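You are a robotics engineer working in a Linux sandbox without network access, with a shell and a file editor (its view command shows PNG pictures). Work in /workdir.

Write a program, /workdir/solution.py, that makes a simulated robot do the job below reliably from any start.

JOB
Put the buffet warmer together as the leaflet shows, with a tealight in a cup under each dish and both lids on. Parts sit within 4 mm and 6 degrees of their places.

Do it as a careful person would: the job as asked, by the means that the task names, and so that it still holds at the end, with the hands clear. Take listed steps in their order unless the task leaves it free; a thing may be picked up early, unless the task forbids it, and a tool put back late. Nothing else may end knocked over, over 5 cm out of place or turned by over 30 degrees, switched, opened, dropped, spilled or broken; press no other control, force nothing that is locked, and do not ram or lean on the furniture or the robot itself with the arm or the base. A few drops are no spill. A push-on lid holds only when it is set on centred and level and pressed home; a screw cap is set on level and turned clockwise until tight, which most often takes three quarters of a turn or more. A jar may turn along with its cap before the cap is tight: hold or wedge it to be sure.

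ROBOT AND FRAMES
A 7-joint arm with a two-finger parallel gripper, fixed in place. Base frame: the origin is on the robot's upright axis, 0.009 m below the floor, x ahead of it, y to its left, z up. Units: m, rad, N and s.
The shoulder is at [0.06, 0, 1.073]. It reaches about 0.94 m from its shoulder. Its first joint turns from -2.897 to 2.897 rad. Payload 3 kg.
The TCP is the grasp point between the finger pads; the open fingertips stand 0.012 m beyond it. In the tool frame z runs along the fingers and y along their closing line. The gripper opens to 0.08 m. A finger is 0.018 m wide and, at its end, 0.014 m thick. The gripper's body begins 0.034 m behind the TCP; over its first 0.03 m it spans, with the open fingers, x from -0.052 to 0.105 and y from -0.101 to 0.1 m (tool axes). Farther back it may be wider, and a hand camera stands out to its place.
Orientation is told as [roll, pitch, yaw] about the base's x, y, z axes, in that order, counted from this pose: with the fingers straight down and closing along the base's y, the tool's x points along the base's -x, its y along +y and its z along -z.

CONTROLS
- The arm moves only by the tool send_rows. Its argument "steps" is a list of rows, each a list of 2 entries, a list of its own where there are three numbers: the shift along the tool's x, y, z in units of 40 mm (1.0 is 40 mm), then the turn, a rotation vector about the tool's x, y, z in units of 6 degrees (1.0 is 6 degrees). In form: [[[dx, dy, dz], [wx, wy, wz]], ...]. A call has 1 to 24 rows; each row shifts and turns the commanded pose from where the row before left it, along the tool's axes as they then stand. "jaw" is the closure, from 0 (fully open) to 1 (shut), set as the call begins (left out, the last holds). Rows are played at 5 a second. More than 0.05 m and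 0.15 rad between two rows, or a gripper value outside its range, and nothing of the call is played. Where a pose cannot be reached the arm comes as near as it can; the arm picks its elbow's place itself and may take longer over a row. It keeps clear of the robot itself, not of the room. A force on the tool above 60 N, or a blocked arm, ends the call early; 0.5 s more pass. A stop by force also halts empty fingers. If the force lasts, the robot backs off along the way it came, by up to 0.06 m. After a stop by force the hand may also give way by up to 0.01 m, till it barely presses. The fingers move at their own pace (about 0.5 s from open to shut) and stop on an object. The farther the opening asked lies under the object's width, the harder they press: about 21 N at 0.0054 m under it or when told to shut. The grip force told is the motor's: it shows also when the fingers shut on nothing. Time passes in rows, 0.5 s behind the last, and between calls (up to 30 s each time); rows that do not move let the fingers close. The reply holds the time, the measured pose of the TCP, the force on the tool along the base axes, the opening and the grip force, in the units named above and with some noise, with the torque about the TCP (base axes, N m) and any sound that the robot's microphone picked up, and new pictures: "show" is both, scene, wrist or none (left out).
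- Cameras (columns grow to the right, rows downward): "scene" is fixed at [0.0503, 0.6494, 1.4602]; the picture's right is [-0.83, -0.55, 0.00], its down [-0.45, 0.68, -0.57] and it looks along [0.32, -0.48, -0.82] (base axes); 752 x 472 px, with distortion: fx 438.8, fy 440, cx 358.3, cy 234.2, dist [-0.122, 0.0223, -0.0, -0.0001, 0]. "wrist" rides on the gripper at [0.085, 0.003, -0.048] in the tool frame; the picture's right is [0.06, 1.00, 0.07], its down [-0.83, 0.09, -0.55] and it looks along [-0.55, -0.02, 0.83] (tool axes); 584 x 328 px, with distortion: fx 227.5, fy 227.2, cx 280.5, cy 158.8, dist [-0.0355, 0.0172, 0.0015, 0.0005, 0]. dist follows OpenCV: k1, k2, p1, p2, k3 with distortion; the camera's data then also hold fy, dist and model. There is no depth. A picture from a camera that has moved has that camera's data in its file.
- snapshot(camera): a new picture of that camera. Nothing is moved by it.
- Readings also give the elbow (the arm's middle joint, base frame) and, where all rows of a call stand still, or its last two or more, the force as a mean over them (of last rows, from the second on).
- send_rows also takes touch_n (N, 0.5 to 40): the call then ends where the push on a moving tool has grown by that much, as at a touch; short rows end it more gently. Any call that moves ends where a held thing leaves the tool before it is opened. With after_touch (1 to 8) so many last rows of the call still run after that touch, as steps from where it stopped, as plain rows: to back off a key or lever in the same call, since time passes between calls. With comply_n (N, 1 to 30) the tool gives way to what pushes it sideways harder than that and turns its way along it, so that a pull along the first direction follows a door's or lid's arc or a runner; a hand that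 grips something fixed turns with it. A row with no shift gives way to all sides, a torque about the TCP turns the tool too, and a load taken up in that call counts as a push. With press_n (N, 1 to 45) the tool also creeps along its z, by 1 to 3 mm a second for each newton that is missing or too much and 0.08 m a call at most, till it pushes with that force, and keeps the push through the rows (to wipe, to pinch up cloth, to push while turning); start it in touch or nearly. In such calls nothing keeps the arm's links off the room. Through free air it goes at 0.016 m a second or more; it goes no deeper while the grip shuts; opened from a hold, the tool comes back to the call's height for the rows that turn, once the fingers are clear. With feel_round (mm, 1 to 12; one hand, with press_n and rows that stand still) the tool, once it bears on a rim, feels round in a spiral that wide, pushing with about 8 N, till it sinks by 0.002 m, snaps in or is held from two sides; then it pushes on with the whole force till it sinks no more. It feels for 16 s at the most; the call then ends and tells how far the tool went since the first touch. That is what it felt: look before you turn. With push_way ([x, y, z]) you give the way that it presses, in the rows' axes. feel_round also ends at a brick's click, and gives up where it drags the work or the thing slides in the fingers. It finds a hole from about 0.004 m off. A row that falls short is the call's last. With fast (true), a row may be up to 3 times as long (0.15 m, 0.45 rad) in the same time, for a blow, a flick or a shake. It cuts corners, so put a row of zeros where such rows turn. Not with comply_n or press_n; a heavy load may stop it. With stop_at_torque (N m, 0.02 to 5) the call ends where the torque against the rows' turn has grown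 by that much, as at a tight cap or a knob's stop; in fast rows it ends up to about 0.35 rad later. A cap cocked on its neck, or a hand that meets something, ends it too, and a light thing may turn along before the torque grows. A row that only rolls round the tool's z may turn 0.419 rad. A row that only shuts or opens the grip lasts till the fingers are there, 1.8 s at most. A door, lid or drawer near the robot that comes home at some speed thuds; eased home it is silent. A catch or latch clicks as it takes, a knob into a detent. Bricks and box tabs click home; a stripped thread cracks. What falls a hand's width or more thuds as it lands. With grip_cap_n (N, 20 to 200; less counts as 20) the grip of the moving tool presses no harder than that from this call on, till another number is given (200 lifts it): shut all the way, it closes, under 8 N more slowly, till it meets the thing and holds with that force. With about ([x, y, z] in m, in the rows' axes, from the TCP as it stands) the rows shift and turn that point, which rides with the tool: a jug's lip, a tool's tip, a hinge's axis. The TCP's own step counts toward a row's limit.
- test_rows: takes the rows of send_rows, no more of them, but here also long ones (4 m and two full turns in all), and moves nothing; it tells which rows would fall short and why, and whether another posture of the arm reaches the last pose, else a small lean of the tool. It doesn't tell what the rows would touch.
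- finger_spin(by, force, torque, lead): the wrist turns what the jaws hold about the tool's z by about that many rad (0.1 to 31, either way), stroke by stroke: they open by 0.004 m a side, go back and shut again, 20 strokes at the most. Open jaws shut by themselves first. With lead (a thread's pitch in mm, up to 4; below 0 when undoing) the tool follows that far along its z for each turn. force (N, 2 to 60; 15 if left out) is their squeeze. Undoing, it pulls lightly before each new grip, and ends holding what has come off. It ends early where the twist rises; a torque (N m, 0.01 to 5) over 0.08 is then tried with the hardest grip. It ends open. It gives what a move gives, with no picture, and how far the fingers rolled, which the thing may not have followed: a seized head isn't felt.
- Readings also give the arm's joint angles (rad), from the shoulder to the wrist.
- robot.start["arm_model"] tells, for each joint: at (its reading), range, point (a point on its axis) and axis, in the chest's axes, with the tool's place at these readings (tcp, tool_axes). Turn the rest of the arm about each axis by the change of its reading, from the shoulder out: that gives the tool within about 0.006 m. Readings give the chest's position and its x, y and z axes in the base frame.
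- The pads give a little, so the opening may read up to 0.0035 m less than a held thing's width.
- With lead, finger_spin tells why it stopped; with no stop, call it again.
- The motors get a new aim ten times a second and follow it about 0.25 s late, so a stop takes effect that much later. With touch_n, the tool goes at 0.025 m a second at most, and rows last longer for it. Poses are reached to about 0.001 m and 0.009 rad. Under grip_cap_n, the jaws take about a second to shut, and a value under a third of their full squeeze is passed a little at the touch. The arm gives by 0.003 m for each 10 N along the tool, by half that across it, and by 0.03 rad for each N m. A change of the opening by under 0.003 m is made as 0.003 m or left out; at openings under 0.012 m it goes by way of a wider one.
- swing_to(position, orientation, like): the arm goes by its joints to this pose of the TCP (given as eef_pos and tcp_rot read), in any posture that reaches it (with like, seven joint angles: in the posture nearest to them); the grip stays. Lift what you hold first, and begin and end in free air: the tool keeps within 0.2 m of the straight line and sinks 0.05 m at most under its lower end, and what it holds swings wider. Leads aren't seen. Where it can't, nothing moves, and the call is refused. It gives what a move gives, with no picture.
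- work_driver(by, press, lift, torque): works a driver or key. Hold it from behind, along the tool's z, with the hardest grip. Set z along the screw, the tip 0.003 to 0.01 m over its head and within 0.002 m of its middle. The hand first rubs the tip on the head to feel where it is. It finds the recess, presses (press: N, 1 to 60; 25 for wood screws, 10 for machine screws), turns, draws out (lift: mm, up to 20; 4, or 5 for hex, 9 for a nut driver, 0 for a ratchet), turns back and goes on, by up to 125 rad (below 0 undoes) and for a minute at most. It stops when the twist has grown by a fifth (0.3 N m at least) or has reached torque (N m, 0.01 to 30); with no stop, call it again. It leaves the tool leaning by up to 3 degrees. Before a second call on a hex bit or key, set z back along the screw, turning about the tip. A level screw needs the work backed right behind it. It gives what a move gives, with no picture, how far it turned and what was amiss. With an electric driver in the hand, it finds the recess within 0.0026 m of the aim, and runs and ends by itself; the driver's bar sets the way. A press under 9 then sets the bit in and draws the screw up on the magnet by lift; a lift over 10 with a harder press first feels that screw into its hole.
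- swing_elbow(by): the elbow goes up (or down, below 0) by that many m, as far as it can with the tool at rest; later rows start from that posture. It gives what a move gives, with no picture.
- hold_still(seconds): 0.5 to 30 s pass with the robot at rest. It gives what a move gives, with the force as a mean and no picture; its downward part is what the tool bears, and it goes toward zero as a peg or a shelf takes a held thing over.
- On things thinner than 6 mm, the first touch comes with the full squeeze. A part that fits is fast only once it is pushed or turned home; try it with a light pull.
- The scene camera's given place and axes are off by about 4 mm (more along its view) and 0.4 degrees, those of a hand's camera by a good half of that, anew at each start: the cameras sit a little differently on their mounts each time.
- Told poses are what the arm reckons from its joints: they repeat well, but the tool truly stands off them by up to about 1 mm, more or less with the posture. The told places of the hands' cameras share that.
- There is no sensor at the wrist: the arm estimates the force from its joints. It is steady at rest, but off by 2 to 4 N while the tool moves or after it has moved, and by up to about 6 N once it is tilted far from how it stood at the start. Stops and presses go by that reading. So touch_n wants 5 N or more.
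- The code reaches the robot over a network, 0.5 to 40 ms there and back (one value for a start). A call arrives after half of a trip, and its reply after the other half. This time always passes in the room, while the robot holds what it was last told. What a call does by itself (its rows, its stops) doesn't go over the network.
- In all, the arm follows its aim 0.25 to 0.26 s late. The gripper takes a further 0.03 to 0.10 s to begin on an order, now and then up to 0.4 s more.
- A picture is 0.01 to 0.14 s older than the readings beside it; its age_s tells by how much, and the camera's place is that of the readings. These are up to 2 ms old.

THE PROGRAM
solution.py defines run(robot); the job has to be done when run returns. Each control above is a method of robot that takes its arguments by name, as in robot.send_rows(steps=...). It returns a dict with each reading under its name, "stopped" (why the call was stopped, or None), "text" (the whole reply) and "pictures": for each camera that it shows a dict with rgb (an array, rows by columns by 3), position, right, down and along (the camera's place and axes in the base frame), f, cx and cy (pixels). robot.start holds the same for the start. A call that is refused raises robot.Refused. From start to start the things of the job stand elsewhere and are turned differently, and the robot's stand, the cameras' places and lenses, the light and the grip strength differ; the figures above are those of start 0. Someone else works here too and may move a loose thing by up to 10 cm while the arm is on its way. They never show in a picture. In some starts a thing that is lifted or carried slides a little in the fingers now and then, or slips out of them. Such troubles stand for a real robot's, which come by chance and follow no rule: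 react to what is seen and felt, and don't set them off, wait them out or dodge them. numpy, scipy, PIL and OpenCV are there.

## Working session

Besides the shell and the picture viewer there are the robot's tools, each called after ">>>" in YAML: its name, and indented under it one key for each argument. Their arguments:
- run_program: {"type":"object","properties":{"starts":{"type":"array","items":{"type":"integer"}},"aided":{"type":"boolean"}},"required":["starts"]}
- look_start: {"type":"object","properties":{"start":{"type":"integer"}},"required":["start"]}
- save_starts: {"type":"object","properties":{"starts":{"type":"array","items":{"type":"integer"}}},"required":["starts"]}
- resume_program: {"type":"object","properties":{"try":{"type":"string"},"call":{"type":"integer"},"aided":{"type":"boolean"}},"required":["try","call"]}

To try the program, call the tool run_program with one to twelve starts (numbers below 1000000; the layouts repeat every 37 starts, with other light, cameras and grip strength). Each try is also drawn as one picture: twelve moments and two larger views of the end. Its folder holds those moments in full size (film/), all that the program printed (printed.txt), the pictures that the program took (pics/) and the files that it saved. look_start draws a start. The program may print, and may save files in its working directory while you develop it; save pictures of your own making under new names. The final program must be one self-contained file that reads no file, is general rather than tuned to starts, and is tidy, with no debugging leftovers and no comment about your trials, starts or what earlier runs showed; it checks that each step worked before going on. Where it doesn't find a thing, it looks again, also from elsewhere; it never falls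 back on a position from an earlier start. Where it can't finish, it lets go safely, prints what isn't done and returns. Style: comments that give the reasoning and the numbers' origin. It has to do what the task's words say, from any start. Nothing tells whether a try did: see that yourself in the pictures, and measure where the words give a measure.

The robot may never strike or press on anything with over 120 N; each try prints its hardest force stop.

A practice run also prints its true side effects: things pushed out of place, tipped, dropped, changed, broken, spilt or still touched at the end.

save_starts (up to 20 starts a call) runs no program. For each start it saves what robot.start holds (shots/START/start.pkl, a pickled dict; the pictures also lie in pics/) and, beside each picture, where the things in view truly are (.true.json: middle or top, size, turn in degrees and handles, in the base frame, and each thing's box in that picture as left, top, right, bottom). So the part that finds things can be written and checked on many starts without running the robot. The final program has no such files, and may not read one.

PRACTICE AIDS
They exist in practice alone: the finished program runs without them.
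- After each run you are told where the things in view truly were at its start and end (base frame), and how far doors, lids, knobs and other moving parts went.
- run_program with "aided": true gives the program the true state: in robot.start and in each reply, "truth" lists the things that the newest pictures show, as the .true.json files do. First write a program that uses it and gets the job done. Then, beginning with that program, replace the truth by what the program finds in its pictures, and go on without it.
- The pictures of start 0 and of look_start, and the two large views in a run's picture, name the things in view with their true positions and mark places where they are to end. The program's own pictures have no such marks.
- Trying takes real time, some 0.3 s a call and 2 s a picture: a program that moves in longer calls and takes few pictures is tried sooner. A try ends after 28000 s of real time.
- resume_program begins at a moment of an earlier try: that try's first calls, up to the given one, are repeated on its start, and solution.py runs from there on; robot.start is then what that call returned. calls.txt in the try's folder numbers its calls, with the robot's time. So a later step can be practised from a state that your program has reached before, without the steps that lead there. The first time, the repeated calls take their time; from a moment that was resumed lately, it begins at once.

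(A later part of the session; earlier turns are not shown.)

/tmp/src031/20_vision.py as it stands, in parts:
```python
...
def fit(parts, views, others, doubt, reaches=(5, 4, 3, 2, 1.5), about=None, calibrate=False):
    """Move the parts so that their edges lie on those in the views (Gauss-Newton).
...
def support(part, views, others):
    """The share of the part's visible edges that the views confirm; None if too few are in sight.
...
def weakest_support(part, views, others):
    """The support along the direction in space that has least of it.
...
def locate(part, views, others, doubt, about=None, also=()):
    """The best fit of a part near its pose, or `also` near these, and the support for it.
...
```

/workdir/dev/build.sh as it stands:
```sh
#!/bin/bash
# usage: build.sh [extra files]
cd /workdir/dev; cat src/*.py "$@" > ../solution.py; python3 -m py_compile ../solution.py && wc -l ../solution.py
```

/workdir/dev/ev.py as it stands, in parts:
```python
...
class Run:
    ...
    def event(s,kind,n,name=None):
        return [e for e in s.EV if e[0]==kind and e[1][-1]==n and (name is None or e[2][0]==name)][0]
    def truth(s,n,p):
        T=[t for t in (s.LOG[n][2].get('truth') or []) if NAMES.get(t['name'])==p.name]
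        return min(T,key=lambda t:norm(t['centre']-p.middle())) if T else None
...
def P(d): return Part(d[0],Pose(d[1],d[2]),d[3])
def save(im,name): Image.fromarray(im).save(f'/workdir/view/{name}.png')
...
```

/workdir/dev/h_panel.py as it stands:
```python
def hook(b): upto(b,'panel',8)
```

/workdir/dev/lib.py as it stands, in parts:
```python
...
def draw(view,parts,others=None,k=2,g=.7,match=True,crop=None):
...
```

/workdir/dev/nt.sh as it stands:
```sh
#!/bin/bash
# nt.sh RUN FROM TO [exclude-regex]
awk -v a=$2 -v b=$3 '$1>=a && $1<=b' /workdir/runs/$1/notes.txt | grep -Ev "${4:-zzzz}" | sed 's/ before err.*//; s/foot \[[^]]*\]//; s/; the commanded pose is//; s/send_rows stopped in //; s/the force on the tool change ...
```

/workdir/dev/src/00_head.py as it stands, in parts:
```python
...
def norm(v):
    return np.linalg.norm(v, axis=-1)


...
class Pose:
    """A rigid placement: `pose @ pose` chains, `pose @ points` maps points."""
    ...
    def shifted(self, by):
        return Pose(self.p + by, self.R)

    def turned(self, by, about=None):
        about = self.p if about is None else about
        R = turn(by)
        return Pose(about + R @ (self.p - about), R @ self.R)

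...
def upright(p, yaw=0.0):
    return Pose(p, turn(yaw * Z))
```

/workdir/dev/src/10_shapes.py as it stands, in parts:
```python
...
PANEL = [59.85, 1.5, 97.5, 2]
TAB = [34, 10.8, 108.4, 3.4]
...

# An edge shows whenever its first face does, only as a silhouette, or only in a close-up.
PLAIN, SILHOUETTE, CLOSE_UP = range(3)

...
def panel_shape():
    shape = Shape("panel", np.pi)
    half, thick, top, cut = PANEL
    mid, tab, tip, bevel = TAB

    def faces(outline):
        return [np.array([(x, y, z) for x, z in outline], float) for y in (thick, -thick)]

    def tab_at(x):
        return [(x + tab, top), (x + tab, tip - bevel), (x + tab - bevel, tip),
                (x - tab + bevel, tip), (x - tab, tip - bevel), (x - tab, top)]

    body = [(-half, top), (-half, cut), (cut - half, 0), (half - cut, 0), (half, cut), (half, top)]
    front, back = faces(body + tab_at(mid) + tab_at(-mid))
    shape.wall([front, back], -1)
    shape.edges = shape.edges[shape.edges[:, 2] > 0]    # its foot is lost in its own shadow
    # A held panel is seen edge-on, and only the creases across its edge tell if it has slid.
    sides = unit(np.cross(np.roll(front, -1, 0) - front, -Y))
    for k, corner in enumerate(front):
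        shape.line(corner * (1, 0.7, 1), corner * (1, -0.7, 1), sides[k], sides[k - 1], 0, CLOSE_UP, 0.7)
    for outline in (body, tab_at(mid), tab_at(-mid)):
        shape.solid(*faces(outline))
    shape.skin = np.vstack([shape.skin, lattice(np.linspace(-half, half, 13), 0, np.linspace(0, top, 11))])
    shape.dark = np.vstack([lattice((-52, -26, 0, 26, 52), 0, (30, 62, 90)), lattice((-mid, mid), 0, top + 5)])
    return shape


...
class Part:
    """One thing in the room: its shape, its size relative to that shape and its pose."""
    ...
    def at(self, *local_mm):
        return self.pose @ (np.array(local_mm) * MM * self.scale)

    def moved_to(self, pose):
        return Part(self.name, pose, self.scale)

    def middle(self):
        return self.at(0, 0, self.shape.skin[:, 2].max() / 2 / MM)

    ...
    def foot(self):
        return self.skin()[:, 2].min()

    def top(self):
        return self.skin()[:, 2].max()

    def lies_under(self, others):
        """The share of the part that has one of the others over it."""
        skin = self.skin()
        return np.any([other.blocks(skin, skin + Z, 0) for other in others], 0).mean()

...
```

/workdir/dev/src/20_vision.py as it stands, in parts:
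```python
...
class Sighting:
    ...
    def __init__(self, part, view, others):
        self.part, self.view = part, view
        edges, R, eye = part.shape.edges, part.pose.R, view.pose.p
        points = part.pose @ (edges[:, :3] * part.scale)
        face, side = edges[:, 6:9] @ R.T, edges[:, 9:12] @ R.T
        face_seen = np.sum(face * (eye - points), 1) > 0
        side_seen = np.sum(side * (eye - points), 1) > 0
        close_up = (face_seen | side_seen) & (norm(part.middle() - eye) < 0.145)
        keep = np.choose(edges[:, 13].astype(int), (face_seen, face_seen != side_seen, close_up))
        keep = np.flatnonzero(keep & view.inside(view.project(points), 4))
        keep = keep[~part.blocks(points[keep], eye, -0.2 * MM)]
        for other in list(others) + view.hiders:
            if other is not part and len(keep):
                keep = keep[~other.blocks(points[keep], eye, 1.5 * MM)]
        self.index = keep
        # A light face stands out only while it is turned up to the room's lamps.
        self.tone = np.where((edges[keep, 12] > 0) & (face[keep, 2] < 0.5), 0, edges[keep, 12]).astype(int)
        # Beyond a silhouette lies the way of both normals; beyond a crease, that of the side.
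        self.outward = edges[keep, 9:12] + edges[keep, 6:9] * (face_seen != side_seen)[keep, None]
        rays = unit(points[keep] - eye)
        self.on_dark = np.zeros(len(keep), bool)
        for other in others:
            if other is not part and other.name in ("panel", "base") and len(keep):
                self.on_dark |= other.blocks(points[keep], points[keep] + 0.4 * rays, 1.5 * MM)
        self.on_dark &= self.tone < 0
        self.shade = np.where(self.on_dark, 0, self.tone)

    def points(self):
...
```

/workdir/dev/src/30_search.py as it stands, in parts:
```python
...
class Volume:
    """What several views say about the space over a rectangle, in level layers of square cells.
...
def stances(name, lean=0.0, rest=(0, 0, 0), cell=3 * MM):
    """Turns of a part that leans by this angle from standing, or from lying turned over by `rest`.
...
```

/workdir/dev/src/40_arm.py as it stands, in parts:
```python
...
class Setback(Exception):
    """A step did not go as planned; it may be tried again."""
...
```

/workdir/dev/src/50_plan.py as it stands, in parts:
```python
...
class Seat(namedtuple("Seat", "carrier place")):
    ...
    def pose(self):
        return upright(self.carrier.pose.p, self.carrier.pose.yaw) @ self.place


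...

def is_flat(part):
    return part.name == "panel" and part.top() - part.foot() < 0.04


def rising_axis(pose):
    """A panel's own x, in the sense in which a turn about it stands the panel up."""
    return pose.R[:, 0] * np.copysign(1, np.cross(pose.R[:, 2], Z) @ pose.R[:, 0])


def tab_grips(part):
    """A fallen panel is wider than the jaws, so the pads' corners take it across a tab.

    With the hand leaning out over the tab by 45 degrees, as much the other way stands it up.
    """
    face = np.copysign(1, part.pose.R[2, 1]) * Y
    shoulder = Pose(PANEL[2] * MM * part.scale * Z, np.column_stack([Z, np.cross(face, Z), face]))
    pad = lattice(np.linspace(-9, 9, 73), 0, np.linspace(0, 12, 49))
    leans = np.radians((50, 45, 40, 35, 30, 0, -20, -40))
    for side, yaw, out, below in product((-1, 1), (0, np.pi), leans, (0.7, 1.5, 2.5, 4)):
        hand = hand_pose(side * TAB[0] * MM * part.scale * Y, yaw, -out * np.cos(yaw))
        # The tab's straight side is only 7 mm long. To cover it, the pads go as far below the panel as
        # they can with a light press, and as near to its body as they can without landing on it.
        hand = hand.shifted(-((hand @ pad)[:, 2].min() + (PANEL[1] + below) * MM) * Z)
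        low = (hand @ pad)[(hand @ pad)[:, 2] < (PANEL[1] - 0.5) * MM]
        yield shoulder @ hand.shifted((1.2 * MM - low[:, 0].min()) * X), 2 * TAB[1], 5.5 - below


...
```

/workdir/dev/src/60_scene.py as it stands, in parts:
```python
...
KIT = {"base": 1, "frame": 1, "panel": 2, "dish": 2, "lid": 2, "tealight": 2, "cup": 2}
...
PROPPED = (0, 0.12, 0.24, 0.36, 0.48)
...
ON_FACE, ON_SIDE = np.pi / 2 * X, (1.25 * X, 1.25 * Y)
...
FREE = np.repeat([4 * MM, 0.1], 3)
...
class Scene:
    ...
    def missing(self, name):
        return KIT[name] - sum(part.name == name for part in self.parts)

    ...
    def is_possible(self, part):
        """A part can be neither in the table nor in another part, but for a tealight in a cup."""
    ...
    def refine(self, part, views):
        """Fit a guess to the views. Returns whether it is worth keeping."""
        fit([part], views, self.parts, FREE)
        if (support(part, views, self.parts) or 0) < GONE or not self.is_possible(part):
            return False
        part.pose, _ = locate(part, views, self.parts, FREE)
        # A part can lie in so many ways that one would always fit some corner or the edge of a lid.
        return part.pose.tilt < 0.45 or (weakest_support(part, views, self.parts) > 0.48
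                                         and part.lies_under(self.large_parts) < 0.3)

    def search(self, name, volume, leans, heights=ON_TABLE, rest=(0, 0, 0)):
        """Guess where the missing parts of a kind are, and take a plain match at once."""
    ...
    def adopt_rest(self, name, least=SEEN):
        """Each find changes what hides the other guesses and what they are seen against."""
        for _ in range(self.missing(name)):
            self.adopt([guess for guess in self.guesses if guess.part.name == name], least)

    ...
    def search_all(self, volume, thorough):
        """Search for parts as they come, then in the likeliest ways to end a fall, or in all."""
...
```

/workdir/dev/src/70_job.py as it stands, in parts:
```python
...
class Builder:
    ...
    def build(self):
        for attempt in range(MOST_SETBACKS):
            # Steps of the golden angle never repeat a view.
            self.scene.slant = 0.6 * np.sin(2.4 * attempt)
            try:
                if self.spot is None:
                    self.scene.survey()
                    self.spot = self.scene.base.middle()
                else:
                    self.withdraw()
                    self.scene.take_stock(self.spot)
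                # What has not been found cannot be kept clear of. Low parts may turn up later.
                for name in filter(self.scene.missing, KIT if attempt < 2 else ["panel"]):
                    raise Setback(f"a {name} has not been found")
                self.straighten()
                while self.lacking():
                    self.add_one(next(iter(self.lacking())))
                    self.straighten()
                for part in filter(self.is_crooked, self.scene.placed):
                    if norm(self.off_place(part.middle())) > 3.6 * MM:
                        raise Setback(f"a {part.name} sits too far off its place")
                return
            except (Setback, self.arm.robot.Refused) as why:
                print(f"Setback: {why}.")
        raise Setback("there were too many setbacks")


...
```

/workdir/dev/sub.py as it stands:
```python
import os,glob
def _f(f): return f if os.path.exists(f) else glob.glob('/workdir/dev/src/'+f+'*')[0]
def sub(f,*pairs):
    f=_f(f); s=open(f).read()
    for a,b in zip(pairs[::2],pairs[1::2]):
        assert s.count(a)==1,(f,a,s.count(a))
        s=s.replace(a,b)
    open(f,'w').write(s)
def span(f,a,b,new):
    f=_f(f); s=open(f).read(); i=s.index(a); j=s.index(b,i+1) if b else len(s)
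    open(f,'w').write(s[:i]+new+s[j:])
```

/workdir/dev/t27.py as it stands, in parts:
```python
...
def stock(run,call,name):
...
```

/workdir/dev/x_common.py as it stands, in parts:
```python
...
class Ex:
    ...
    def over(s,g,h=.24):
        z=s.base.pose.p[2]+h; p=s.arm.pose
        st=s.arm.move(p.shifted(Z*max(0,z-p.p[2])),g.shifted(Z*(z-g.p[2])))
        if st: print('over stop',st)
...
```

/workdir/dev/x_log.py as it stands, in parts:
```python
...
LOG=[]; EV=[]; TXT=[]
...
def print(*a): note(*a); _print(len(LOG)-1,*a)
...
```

View /workdir/view/ev.png

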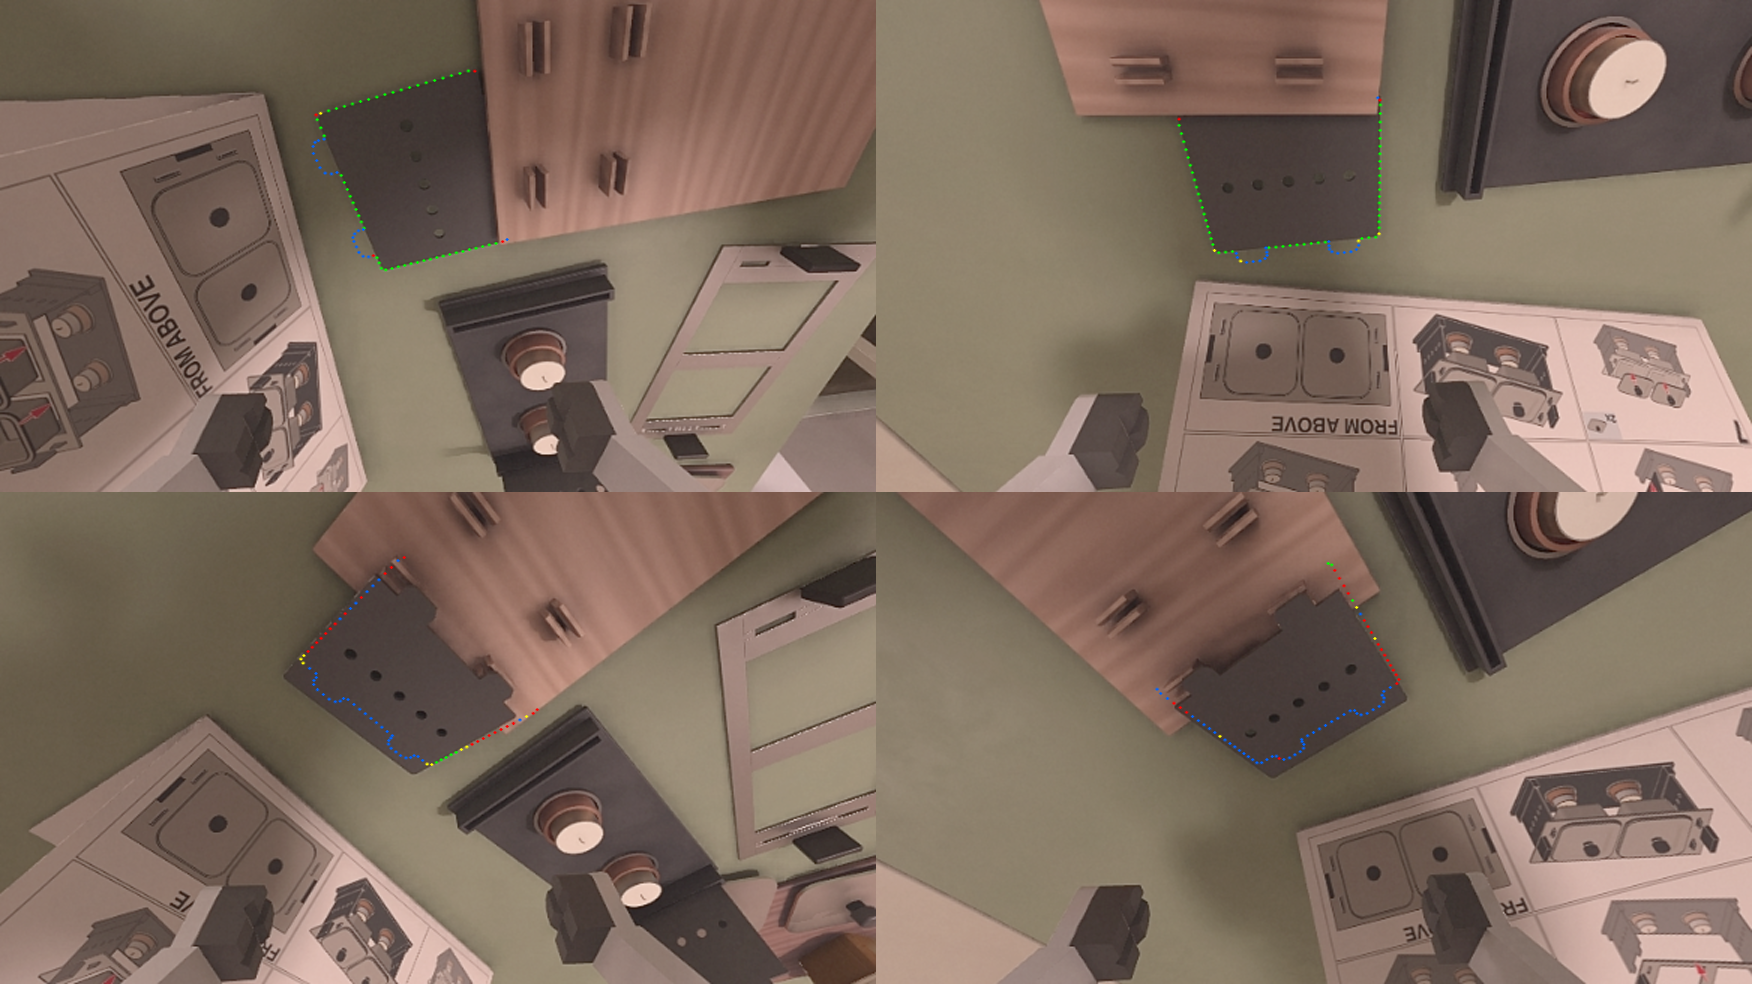

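```bash
cd /workdir/dev; cat > /tmp/e.py <<'E'
from sub import *
sub('60','''        part.pose, _ = locate(part, views, self.parts, FREE)
''','''        # But for its small tabs, a fallen panel looks the same end for end.
        twins = [part.pose.turned(np.pi * part.pose.R[:, 1], part.at(0, 0, z)) for z in (46, 49, 52, 55)]
        part.pose, _ = locate(part, views, self.parts, FREE, also=twins * int(is_flat(part)))
''')
sub('50','(0.7, 1.5, 2.5, 4)):','(0.7, 1.5, 2.5, 4, 6, 8)):','2 * TAB[1], 5.5 - below','2 * TAB[1], 6 * 0.72 ** below')
E
PYTHONPATH=. python3 /tmp/e.py; ./build.sh x_log.py; grep STOCK ../runs/040_start119/notes.txt | tr '\n' ' '; python3 t27.py 040_start119 33 panel
```

```text
2162 ../solution.py
  2 STOCK  33 STOCK  66 STOCK 193 STOCK 218 STOCK 272 STOCK 321 STOCK 352 STOCK missing ['panel'] 74.19153428077698
ADOPT []
```

```bash
cd /workdir/dev; cat > t50.py <<'E'
from t27 import *
R,Sc,V,spot,ns=stock(sys.argv[1],int(sys.argv[2]),'panel')
K=[p for p in Sc.parts if p.name=='panel']
T=max([t for t in R.LOG[ns[-1]][2]['truth'] if t['name']=='side panel'],key=lambda t:min(norm(t['centre']-p.middle()) for p in K))
best=(0,None)
for Rr in stances('panel',abs(np.radians(T['tilt']-90)),ON_FACE):
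    p=Part('panel',Pose(R=Rr),Sc.scale); p.pose=p.pose.shifted(T['centre']-p.middle())
    if abs(np.degrees(p.pose.tilt)-T['tilt'])>3: continue
    s=support(p,V,Sc.parts) or 0
    if s>best[0]: best=(s,p)
p=best[1]; fit([p],V,Sc.parts,FREE); print(best[0],support(p,V,Sc.parts),weakest_support(p,V,Sc.parts),p.pose.tilt,p.middle()-T['centre'],p.foot()-Sc.table,Sc.is_possible(p),p.lies_under(Sc.large_parts))
ims=[draw(v,[p],Sc.parts,k=1.2) for v in V]
save(np.vstack([np.hstack(ims[i:i+2]) for i in range(0,len(ims),2)]),'ev')
E
python3 t50.py 040_start119 33
```

```text
0.44652380040942125 0.7028624864445155 0.4461441832636406 1.2786703302662639 [-0.0012 -0.0002 -0.0006] -0.0005085771182001819 True 0.0
```

View /workdir/view/ev.png

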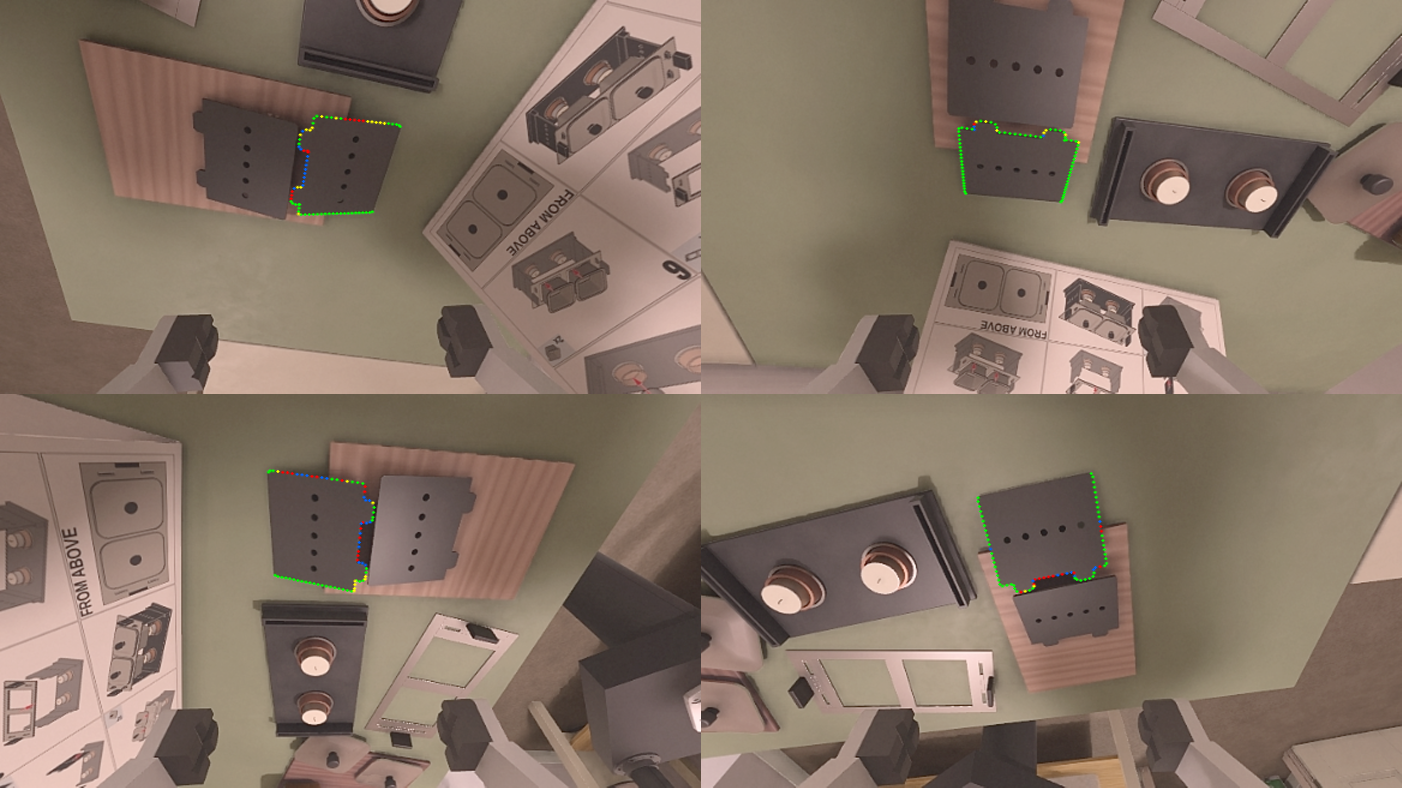

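```bash
cd /workdir/dev; cat > /tmp/e.py <<'E'
from sub import *
sub('10','''# An edge shows whenever its first face does, only as a silhouette, or only in a close-up.
PLAIN, SILHOUETTE, CLOSE_UP = range(3)''','''# An edge shows whenever its first face does, only as a silhouette, only in a close-up, or only
# once the part has fallen over.
PLAIN, SILHOUETTE, CLOSE_UP, FALLEN = range(4)''',
'''    shape.edges = shape.edges[shape.edges[:, 2] > 0]    # its foot is lost in its own shadow
''','''    shape.edges[shape.edges[:, 2] == 0, 13] = FALLEN    # while it stands, its foot is lost in its shadow
''')
sub('20','''        keep = np.choose(edges[:, 13].astype(int), (face_seen, face_seen != side_seen, close_up))
''','''        outline = face_seen != side_seen
        keep = np.choose(edges[:, 13].astype(int), (face_seen, outline, close_up, outline & (part.pose.tilt > 0.3)))
''','(face_seen != side_seen)[keep, None]','outline[keep, None]')
sub('60','''        twins = [part.pose.turned(np.pi * part.pose.R[:, 1], part.at(0, 0, z)) for z in (46, 49, 52, 55)]
        part.pose, _ = locate(part, views, self.parts, FREE, also=twins * int(is_flat(part)))
''','''        twins = [part.pose.turned(np.pi * part.pose.R[:, 1], part.at(0, 0, length / 2))
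                 for length in (PANEL[2], TAB[2]) if is_flat(part)]
        part.pose, _ = locate(part, views, self.parts, FREE, also=twins)
''')
E
PYTHONPATH=. python3 /tmp/e.py; ./build.sh x_log.py; (python3 t27.py 040_start119 33 panel; python3 t27.py 040_start119 66 panel ) | cut -c1-120 & (python3 t27.py 039_start119 118 panel; python3 t27.py 033_start93 214 panel) | cut -c1-120 > /tmp/o2; wait; cat /tmp/o2
```

```text
2165 ../solution.py
missing ['panel'] 66.54979300498962
0.78 panel err [-1.   0.1 -0.9] tilt 73/73 sup 0.74 weak 0.51 under 0.00
0.64 panel err [-1.   0.1 -0.9] tilt 73/73 sup 0.74 weak 0.51 under 0.00
0.60 panel err [-1.   0.1 -0.9] tilt 73/73 sup 0.74 weak 0.51 under 0.00
0.56 panel err [-0.9  0.2 -0.9] tilt 73/73 sup 0.73 weak 0.52 under 0.00
0.56 panel err [-1.   0.2 -1.1] tilt 74/73 sup 0.74 weak 0.52 under 0.00
0.55 panel err [-1.   0.1 -0.9] tilt 73/73 sup 0.74 weak 0.52 under 0.00
ADOPT ['panel err [-1.   0.1 -0.9] tilt 73/73 sup 0.74 weak 0.51 under 0.00']
missing ['panel'] 62.073118925094604
0.80 panel err [-1.1 -0.  -0.9] tilt 73/73 sup 0.71 weak 0.54 under 0.00
0.59 panel err [-1.1 -0.  -0.9] tilt 73/73 sup 0.71 weak 0.54 under 0.00
0.58 panel err [-1.1 -0.  -0.9] tilt 73/73 sup 0.71 weak 0.54 under 0.00
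0.55 panel err [-1.1 -0.  -0.9] tilt 73/73 sup 0.71 weak 0.54 under 0.00
0.52 panel err [-1.1  0.  -0.9] tilt 73/73 sup 0.71 weak 0.54 under 0.00
0.51 panel err [-1.1 -0.  -0.9] tilt 73/73 sup 0.71 weak 0.54 under 0.00
ADOPT ['panel err [-1.1 -0.  -0.9] tilt 73/73 sup 0.71 weak 0.54 under 0.00']
missing ['panel'] 67.82456851005554
0.64 panel err [-1.  -0.4 -0.2] tilt 90/90 sup 0.68 weak 0.57 under 0.00
0.62 panel err [-1.  -0.4 -0.2] tilt 90/90 sup 0.68 weak 0.56 under 0.00
0.49 panel err [-1.  -0.4 -0.2] tilt 90/90 sup 0.68 weak 0.57 under 0.00
0.47 panel err [-1.  -0.4 -0.2] tilt 90/90 sup 0.68 weak 0.56 under 0.00
0.43 panel err [-1.  -0.4 -0.2] tilt 90/90 sup 0.68 weak 0.57 under 0.00
0.38 panel err [-1.  -0.4 -0.1] tilt 90/90 sup 0.68 weak 0.56 under 0.00
ADOPT ['panel err [-1.  -0.4 -0.2] tilt 90/90 sup 0.68 weak 0.57 under 0.00']
missing ['panel'] 58.9652156829834
0.71 panel err [ 0.2  0.3 -0.4] tilt 95/95 sup 0.67 weak 0.49 under 0.00
0.66 panel err [ 0.2  0.3 -0.4] tilt 95/95 sup 0.68 weak 0.49 under 0.00
0.53 panel err [ 0.2  0.3 -0.4] tilt 95/95 sup 0.67 weak 0.49 under 0.00
ADOPT ['panel err [ 0.2  0.3 -0.4] tilt 95/95 sup 0.67 weak 0.49 under 0.00']
```

```bash
cd /workdir/dev; ./build.sh x_log.py x_resume.py h_panel.py
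```

```text
2192 ../solution.py
```

>>> resume_program:
  try: "036_start119"
  call: 210
  aided: true

```text
start 119: the program ran to its end; ended at 1336 s after 286 calls; force stops 0; side effects: none; picture: runs/041_start119/film.png
truly, at the start (base frame, m): warmer base middle [0.453, 0.59, 0.75], turned -33.0 degrees; top frame middle [0.331, 0.457, 0.751], turned -49.0 degrees; side panel middle [0.603, 0.409, 0.795], turned 142.0 degrees; burner cup middle [0.648, 0.22, 0.745], turned -99.0 degrees; tealight middle [0.515, 0.304, 0.756], turned -153.0 degrees; small steel dish middle [0.177, 0.805, 0.769], turned -127.0 degrees; small steel lid middle [0.283, 0.666, 0.761], turned -65.0 degrees; side panel middle [0.623, 0.457, 0.795], turned 147.0 degrees; burner cup middle [0.729, 0.334, 0.745], turned -117.0 degrees; tealight middle [0.588, 0.286, 0.756], turned -156.0 degrees; small steel dish middle [0.043, 0.723, 0.769], turned 83.0 degrees; small steel lid middle [0.146, 0.622, 0.761], turned -58.0 degrees; slotted board middle [0.568, 0.363, 0.749], turned -34.0 degrees
truly, at the end (base frame, m): warmer base middle [0.453, 0.59, 0.75], turned -33.0 degrees; top frame middle [0.331, 0.457, 0.751], turned -49.0 degrees; side panel middle [0.583, 0.381, 0.761], turned 146.0 degrees; burner cup middle [0.497, 0.561, 0.753], turned -51.0 degrees; tealight middle [0.409, 0.619, 0.761], turned -139.0 degrees; small steel dish middle [0.177, 0.805, 0.769], turned -127.0 degrees; small steel lid middle [0.283, 0.666, 0.761], turned -65.0 degrees; side panel middle [0.59, 0.433, 0.764], turned 145.0 degrees; burner cup middle [0.41, 0.619, 0.753], turned -64.0 degrees; tealight middle [0.497, 0.56, 0.761], turned -160.0 degrees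; small steel dish middle [0.043, 0.723, 0.769], turned 83.0 degrees; small steel lid middle [0.146, 0.622, 0.761], turned -58.0 degrees; slotted board middle [0.568, 0.363, 0.749], turned -34.0 degrees; buffet warmer leaflet middle [0.685, 0.743, 0.87], turned -46.0 degrees; serving board middle [0.142, 0.72, 0.742], turned -51.0 degrees
38 Setback: a panel has not been found.
73 Setback: a panel has not been found.
108 Setback: a panel has not been found.
144 Setback: a panel has not been found.
181 Setback: a panel has not been found.
215 Setback: a panel has not been found.
251 Setback: a panel has not been found.
286 Setback: a panel has not been found.
Traceback (most recent call last):
  File "solution.py", line 2184, in run
    try: hook(b); judge(spy)
         ~~~~^^^
  File "solution.py", line 2192, in hook
    def hook(b): upto(b,'panel',8)
                 ~~~~^^^^^^^^^^^^^
  File "solution.py", line 2191, in upto
    b.build(); b.withdraw()
    ~~~~~~~^^
  File "solution.py", line 2074, in build
    raise Setback("there were too many setbacks")
<run_path>.Setback: there were too many setbacks
```

```bash
cd /workdir/dev; ./nt.sh 041_start119 10 325 "tealight|cup|frame|STOCK|track"
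```

```text
 38 stock: missing ['panel'] [] 89s
 38 Setback: a panel has not been found.
 73 stock: missing ['panel'] [] 89s
 73 Setback: a panel has not been found.
108 stock: missing ['panel'] [] 83s
108 Setback: a panel has not been found.
144 stock: missing ['panel'] [] 90s
144 Setback: a panel has not been found.
181 stock: missing ['panel'] [] 86s
181 Setback: a panel has not been found.
215 stock: missing ['panel'] [] 84s
215 Setback: a panel has not been found.
251 stock: missing ['panel'] [] 87s
251 Setback: a panel has not been found.
286 stock: missing ['panel'] [] 89s
286 Setback: a panel has not been found.
```

```bash
cd /workdir/dev; cat > /tmp/e.py <<'E'
from sub import *
sub('60','''        return part.pose.tilt < 0.45 or (weakest_support(part, views, self.parts) > 0.48
                                         and part.lies_under(self.large_parts) < 0.3)
''','''        covers = [other for other in self.large_parts if other.name != part.name]
        return part.pose.tilt < 0.45 or (weakest_support(part, views, self.parts) > 0.48
                                         and part.lies_under(covers) < 0.3)
''')
sub('70','''                # What has not been found cannot be kept clear of. Low parts may turn up later.
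                for name in filter(self.scene.missing, KIT if attempt < 2 else ["panel"]):
                    raise Setback(f"a {name} has not been found")
''','''                # What has not been found cannot be kept clear of. Low parts may turn up later,
                # and so may a panel that the other one has fallen on.
                for name in filter(self.scene.missing, KIT):
                    if attempt < 2 or name == "panel" and not any(map(is_flat, self.scene.loose)):
                        raise Setback(f"a {name} has not been found")
''')
E
PYTHONPATH=. python3 /tmp/e.py; ./build.sh x_log.py x_resume.py h_panel.py
```

```text
2195 ../solution.py
```

>>> resume_program:
  try: "036_start119"
  call: 210
  aided: true

```text
start 119: the program ran to its end; ended at 1333 s after 285 calls; force stops 0; side effects: none; picture: runs/042_start119/film.png
truly, at the start (base frame, m): warmer base middle [0.453, 0.59, 0.75], turned -33.0 degrees; top frame middle [0.331, 0.457, 0.751], turned -49.0 degrees; side panel middle [0.603, 0.409, 0.795], turned 142.0 degrees; burner cup middle [0.648, 0.22, 0.745], turned -99.0 degrees; tealight middle [0.515, 0.304, 0.756], turned -153.0 degrees; small steel dish middle [0.177, 0.805, 0.769], turned -127.0 degrees; small steel lid middle [0.283, 0.666, 0.761], turned -65.0 degrees; side panel middle [0.623, 0.457, 0.795], turned 147.0 degrees; burner cup middle [0.729, 0.334, 0.745], turned -117.0 degrees; tealight middle [0.588, 0.286, 0.756], turned -156.0 degrees; small steel dish middle [0.043, 0.723, 0.769], turned 83.0 degrees; small steel lid middle [0.146, 0.622, 0.761], turned -58.0 degrees; slotted board middle [0.568, 0.363, 0.749], turned -34.0 degrees
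truly, at the end (base frame, m): warmer base middle [0.453, 0.59, 0.75], turned -33.0 degrees; top frame middle [0.331, 0.457, 0.751], turned -49.0 degrees; side panel middle [0.583, 0.381, 0.761], turned 146.0 degrees; burner cup middle [0.497, 0.561, 0.753], turned -51.0 degrees; tealight middle [0.409, 0.619, 0.761], turned -139.0 degrees; small steel dish middle [0.177, 0.805, 0.769], turned -127.0 degrees; small steel lid middle [0.283, 0.666, 0.761], turned -65.0 degrees; side panel middle [0.59, 0.433, 0.764], turned 145.0 degrees; burner cup middle [0.41, 0.619, 0.753], turned -64.0 degrees; tealight middle [0.497, 0.56, 0.761], turned -160.0 degrees; small steel dish middle [0.043, 0.723, 0.769], turned 83.0 degrees; small steel lid middle [0.146, 0.622, 0.761], turned -58.0 degrees; slotted board middle [0.568, 0.363, 0.749], turned -34.0 degrees; buffet warmer leaflet middle [0.685, 0.743, 0.87], turned -46.0 degrees; serving board middle [0.142, 0.72, 0.742], turned -51.0 degrees
38 Setback: a panel has not been found.
72 Setback: a panel has not been found.
106 Setback: a panel has not been found.
142 Setback: a panel has not been found.
179 Setback: a panel has not been found.
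214 Setback: a panel has not been found.
250 Setback: a panel has not been found.
285 Setback: a panel has not been found.
Traceback (most recent call last):
  File "solution.py", line 2187, in run
    try: hook(b); judge(spy)
         ~~~~^^^
  File "solution.py", line 2195, in hook
    def hook(b): upto(b,'panel',8)
                 ~~~~^^^^^^^^^^^^^
  File "solution.py", line 2194, in upto
    b.build(); b.withdraw()
    ~~~~~~~^^
  File "solution.py", line 2077, in build
    raise Setback("there were too many setbacks")
<run_path>.Setback: there were too many setbacks
```

```bash
cd /workdir/dev; ./nt.sh 042_start119 10 425 "tealight|cup|frame|STOCK|track"
```

```text
 38 stock: missing ['panel'] [] 85s
 38 Setback: a panel has not been found.
 72 stock: missing ['panel'] [] 89s
 72 Setback: a panel has not been found.
106 stock: missing ['panel'] [] 83s
106 Setback: a panel has not been found.
142 stock: missing ['panel'] [] 91s
142 Setback: a panel has not been found.
179 stock: missing ['panel'] [] 91s
179 Setback: a panel has not been found.
214 stock: missing ['panel'] [] 88s
214 Setback: a panel has not been found.
250 stock: missing ['panel'] [] 93s
250 Setback: a panel has not been found.
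285 stock: missing ['panel'] [] 87s
285 Setback: a panel has not been found.
```

```bash
cd /workdir/dev; cat > t51.py <<'E'
from t27 import *
R0=Run('040_start119'); e=R0.event('track',15,'panel'); truth=[P(e[3])]+[P(d) for d in e[4] if d[0]=='panel']
R,Sc,V,spot,ns=stock('042_start119',2,'panel'); Sc.loose=[p for p in Sc.loose if p.name!='panel']
for p in truth:
    for O in (Sc.parts,Sc.parts+truth):
        q=p.moved_to(p.pose); O=[o for o in O if o is not p]; fit([q],V,O,FREE); print('tilt %.0f'%np.degrees(q.pose.tilt),'sup %.2f weak %.2f'%(support(q,V,O),weakest_support(q,V,O)),Sc.is_possible(q),q.lies_under(O))
ims=[draw(v,truth,Sc.parts+truth,k=1.2) for v in V]
save(np.vstack([np.hstack(ims[i:i+2]) for i in range(0,len(ims),2)]),'ev')
print([(l[3],l[4]) and [d[0] for d in l[4]] for l in R.EV if l[0]=='stock'][:2])
E
python3 t51.py
```

```text
tilt 89 sup 0.62 weak 0.41 True 0.0
tilt 90 sup 0.88 weak 0.75 True 0.29975429975429974
tilt 84 sup 0.49 weak 0.25 True 0.0
tilt 83 sup 0.70 weak 0.51 True 0.0
[['frame', 'panel', 'panel', 'dish', 'dish', 'lid', 'lid'], ['frame', 'dish', 'dish', 'lid', 'lid']]
```

View /workdir/view/ev.png

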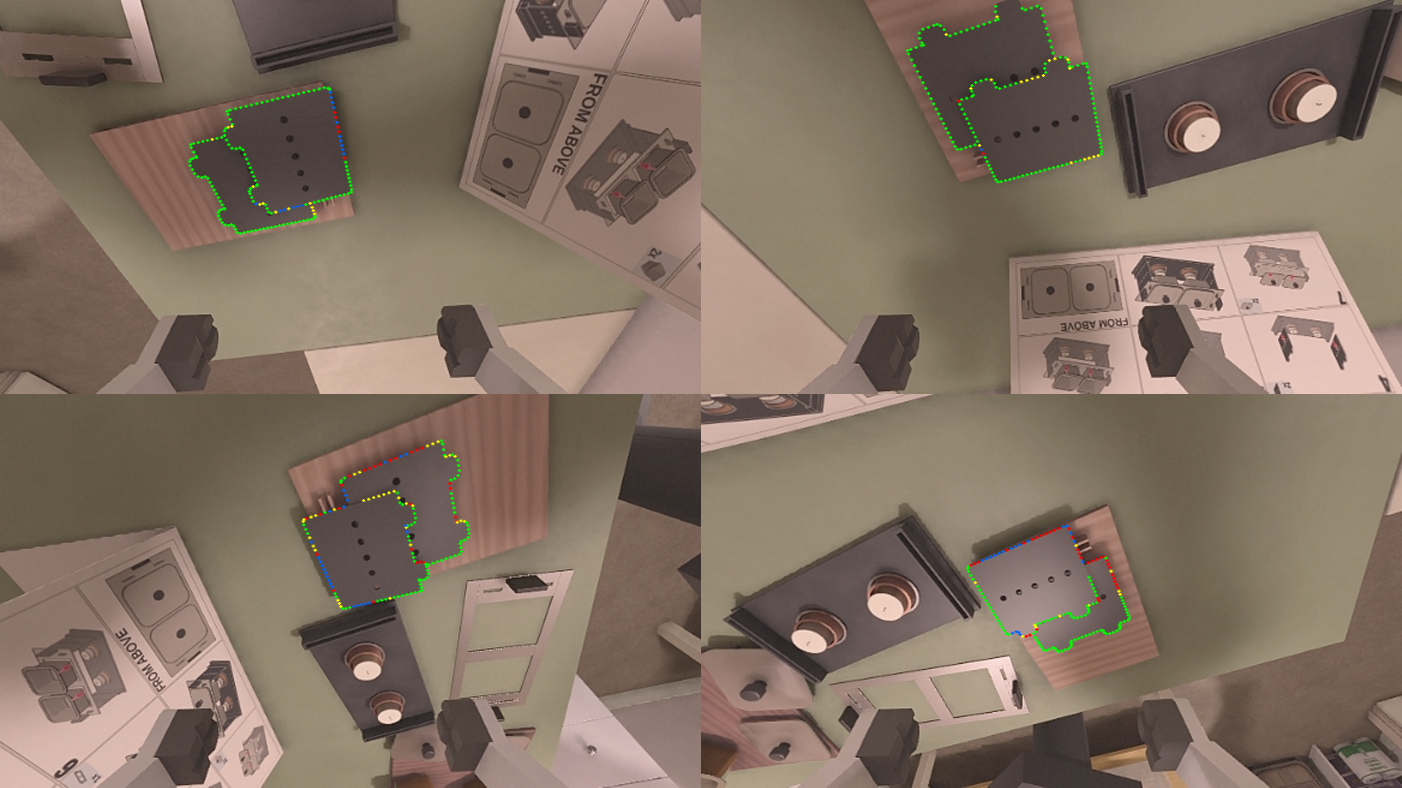

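```bash
cd /workdir/dev; cat > /tmp/e.py <<'E'
from sub import *
sub('20','''        self.shade = np.where(self.on_dark, 0, self.tone)
''','''        # The lamps shine on a panel that lies flat, so that it may be lighter than its own shadow.
        self.shade = np.where(self.on_dark | is_flat(part), 0, self.tone)
''')
sub('50','''def is_flat(part):
    return part.name == "panel" and part.top() - part.foot() < 0.04


''','')
s=open('src/10_shapes.py').read().rstrip('\n')+'''


def is_flat(part):
    return part.name == "panel" and abs(part.pose.R[2, 1]) > 0.9


'''
open('src/10_shapes.py','w').write(s)
E
PYTHONPATH=. python3 /tmp/e.py; ./build.sh x_log.py; python3 t51.py | head -4; cat > t52.py <<'E'
from t27 import *
for a in sys.argv[1:]:
    run,c=a.split(':'); R,Sc,V,spot,ns=stock(run,int(c),'panel'); t0=time.time()
    Sc.loose=[p for p in Sc.loose if p.name!='panel' or (support(p,V,Sc.parts) or 1)>.55]
    Sc.search_all(Volume(V,upright(spot),(.22,.22)),thorough=True); m=Sc.missing('panel'); Sc.adopt_rest('panel')
    def line(p): 
        t=R.truth(ns[-1],p); return 'err %.0f tilt %.0f/%d sup %.2f weak %.2f'%(norm(p.middle()-t['centre'])*1e3,np.degrees(p.pose.tilt),t['tilt'],support(p,V,Sc.parts) or 0,weakest_support(p,V,Sc.parts))
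    print(a,'missing',m,'%.0fs'%(time.time()-t0),[line(p) for p in Sc.loose if p.name=='panel'])
    KIT['panel']=3; Sc.guesses=[]; Sc.adopt=lambda *a:False
    vol=Volume(V,upright(spot),(.22,.22)); Sc.search('panel',vol,PROPPED[:3],rest=ON_FACE); Sc.search('panel',vol,PROPPED[:2],np.arange(0.015, 0.04, 0.006),ON_FACE); KIT['panel']=2
    print('   false',['%.2f '%g.score+line(g.part) for g in sorted(Sc.guesses,key=lambda g:-g.score-(support(g.part,V,Sc.parts) or 0))[:2]])
E
grep -h STOCK ../runs/031_start81/notes.txt ../runs/033_start89/notes.txt | tr '\n' ' '; python3 t52.py 042_start119:2 040_start119:33 > /tmp/o1 & python3 t52.py 039_start119:118 033_start93:214 > /tmp/o2; wait; cat /tmp/o1 /tmp/o2
```

```text
2168 ../solution.py
tilt 90 sup 0.75 weak 0.61 True 0.0
tilt 90 sup 0.99 weak 0.85 True 0.29975429975429974
tilt 83 sup 0.93 weak 0.83 True 0.0
tilt 83 sup 0.96 weak 0.84 True 0.0
252 STOCK 295 STOCK 328 STOCK 366 STOCK 401 STOCK 436 STOCK 471 STOCK 506 STOCK 518 STOCK 521 STOCK 523 STOCK 526 STOCK 528 STOCK 530 STOCK 533 STOCK 535 STOCK 537 STOCK 539 STOCK 541 STOCK 148 STOCK 248 STOCK 507 STOCK 042_start119:2 missing 0 7s ['err 1 tilt 83/84 sup 0.96 weak 0.84', 'err 1 tilt 90/90 sup 0.99 weak 0.85']
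   false ['0.42 err 46 tilt 86/90 sup 0.95 weak 0.73', '0.42 err 46 tilt 86/90 sup 0.95 weak 0.72']
040_start119:33 missing 0 5s ['err 1 tilt 103/102 sup 0.93 weak 0.84', 'err 1 tilt 73/73 sup 0.91 weak 0.80']
   false ['0.46 err 38 tilt 96/102 sup 0.85 weak 0.64', '0.48 err 35 tilt 87/102 sup 0.79 weak 0.60']
039_start119:118 missing 0 7s ['err 1 tilt 96/95 sup 0.96 weak 0.86', 'err 1 tilt 90/90 sup 0.93 weak 0.82']
   false ['0.47 err 47 tilt 91/95 sup 0.90 weak 0.54', '0.45 err 47 tilt 91/95 sup 0.90 weak 0.54']
033_start93:214 missing 0 5s ['err 1 tilt 0/0 sup 0.84 weak 0.67', 'err 0 tilt 95/95 sup 0.80 weak 0.75']
   false ['0.39 err 55 tilt 85/0 sup 0.63 weak 0.50']
```

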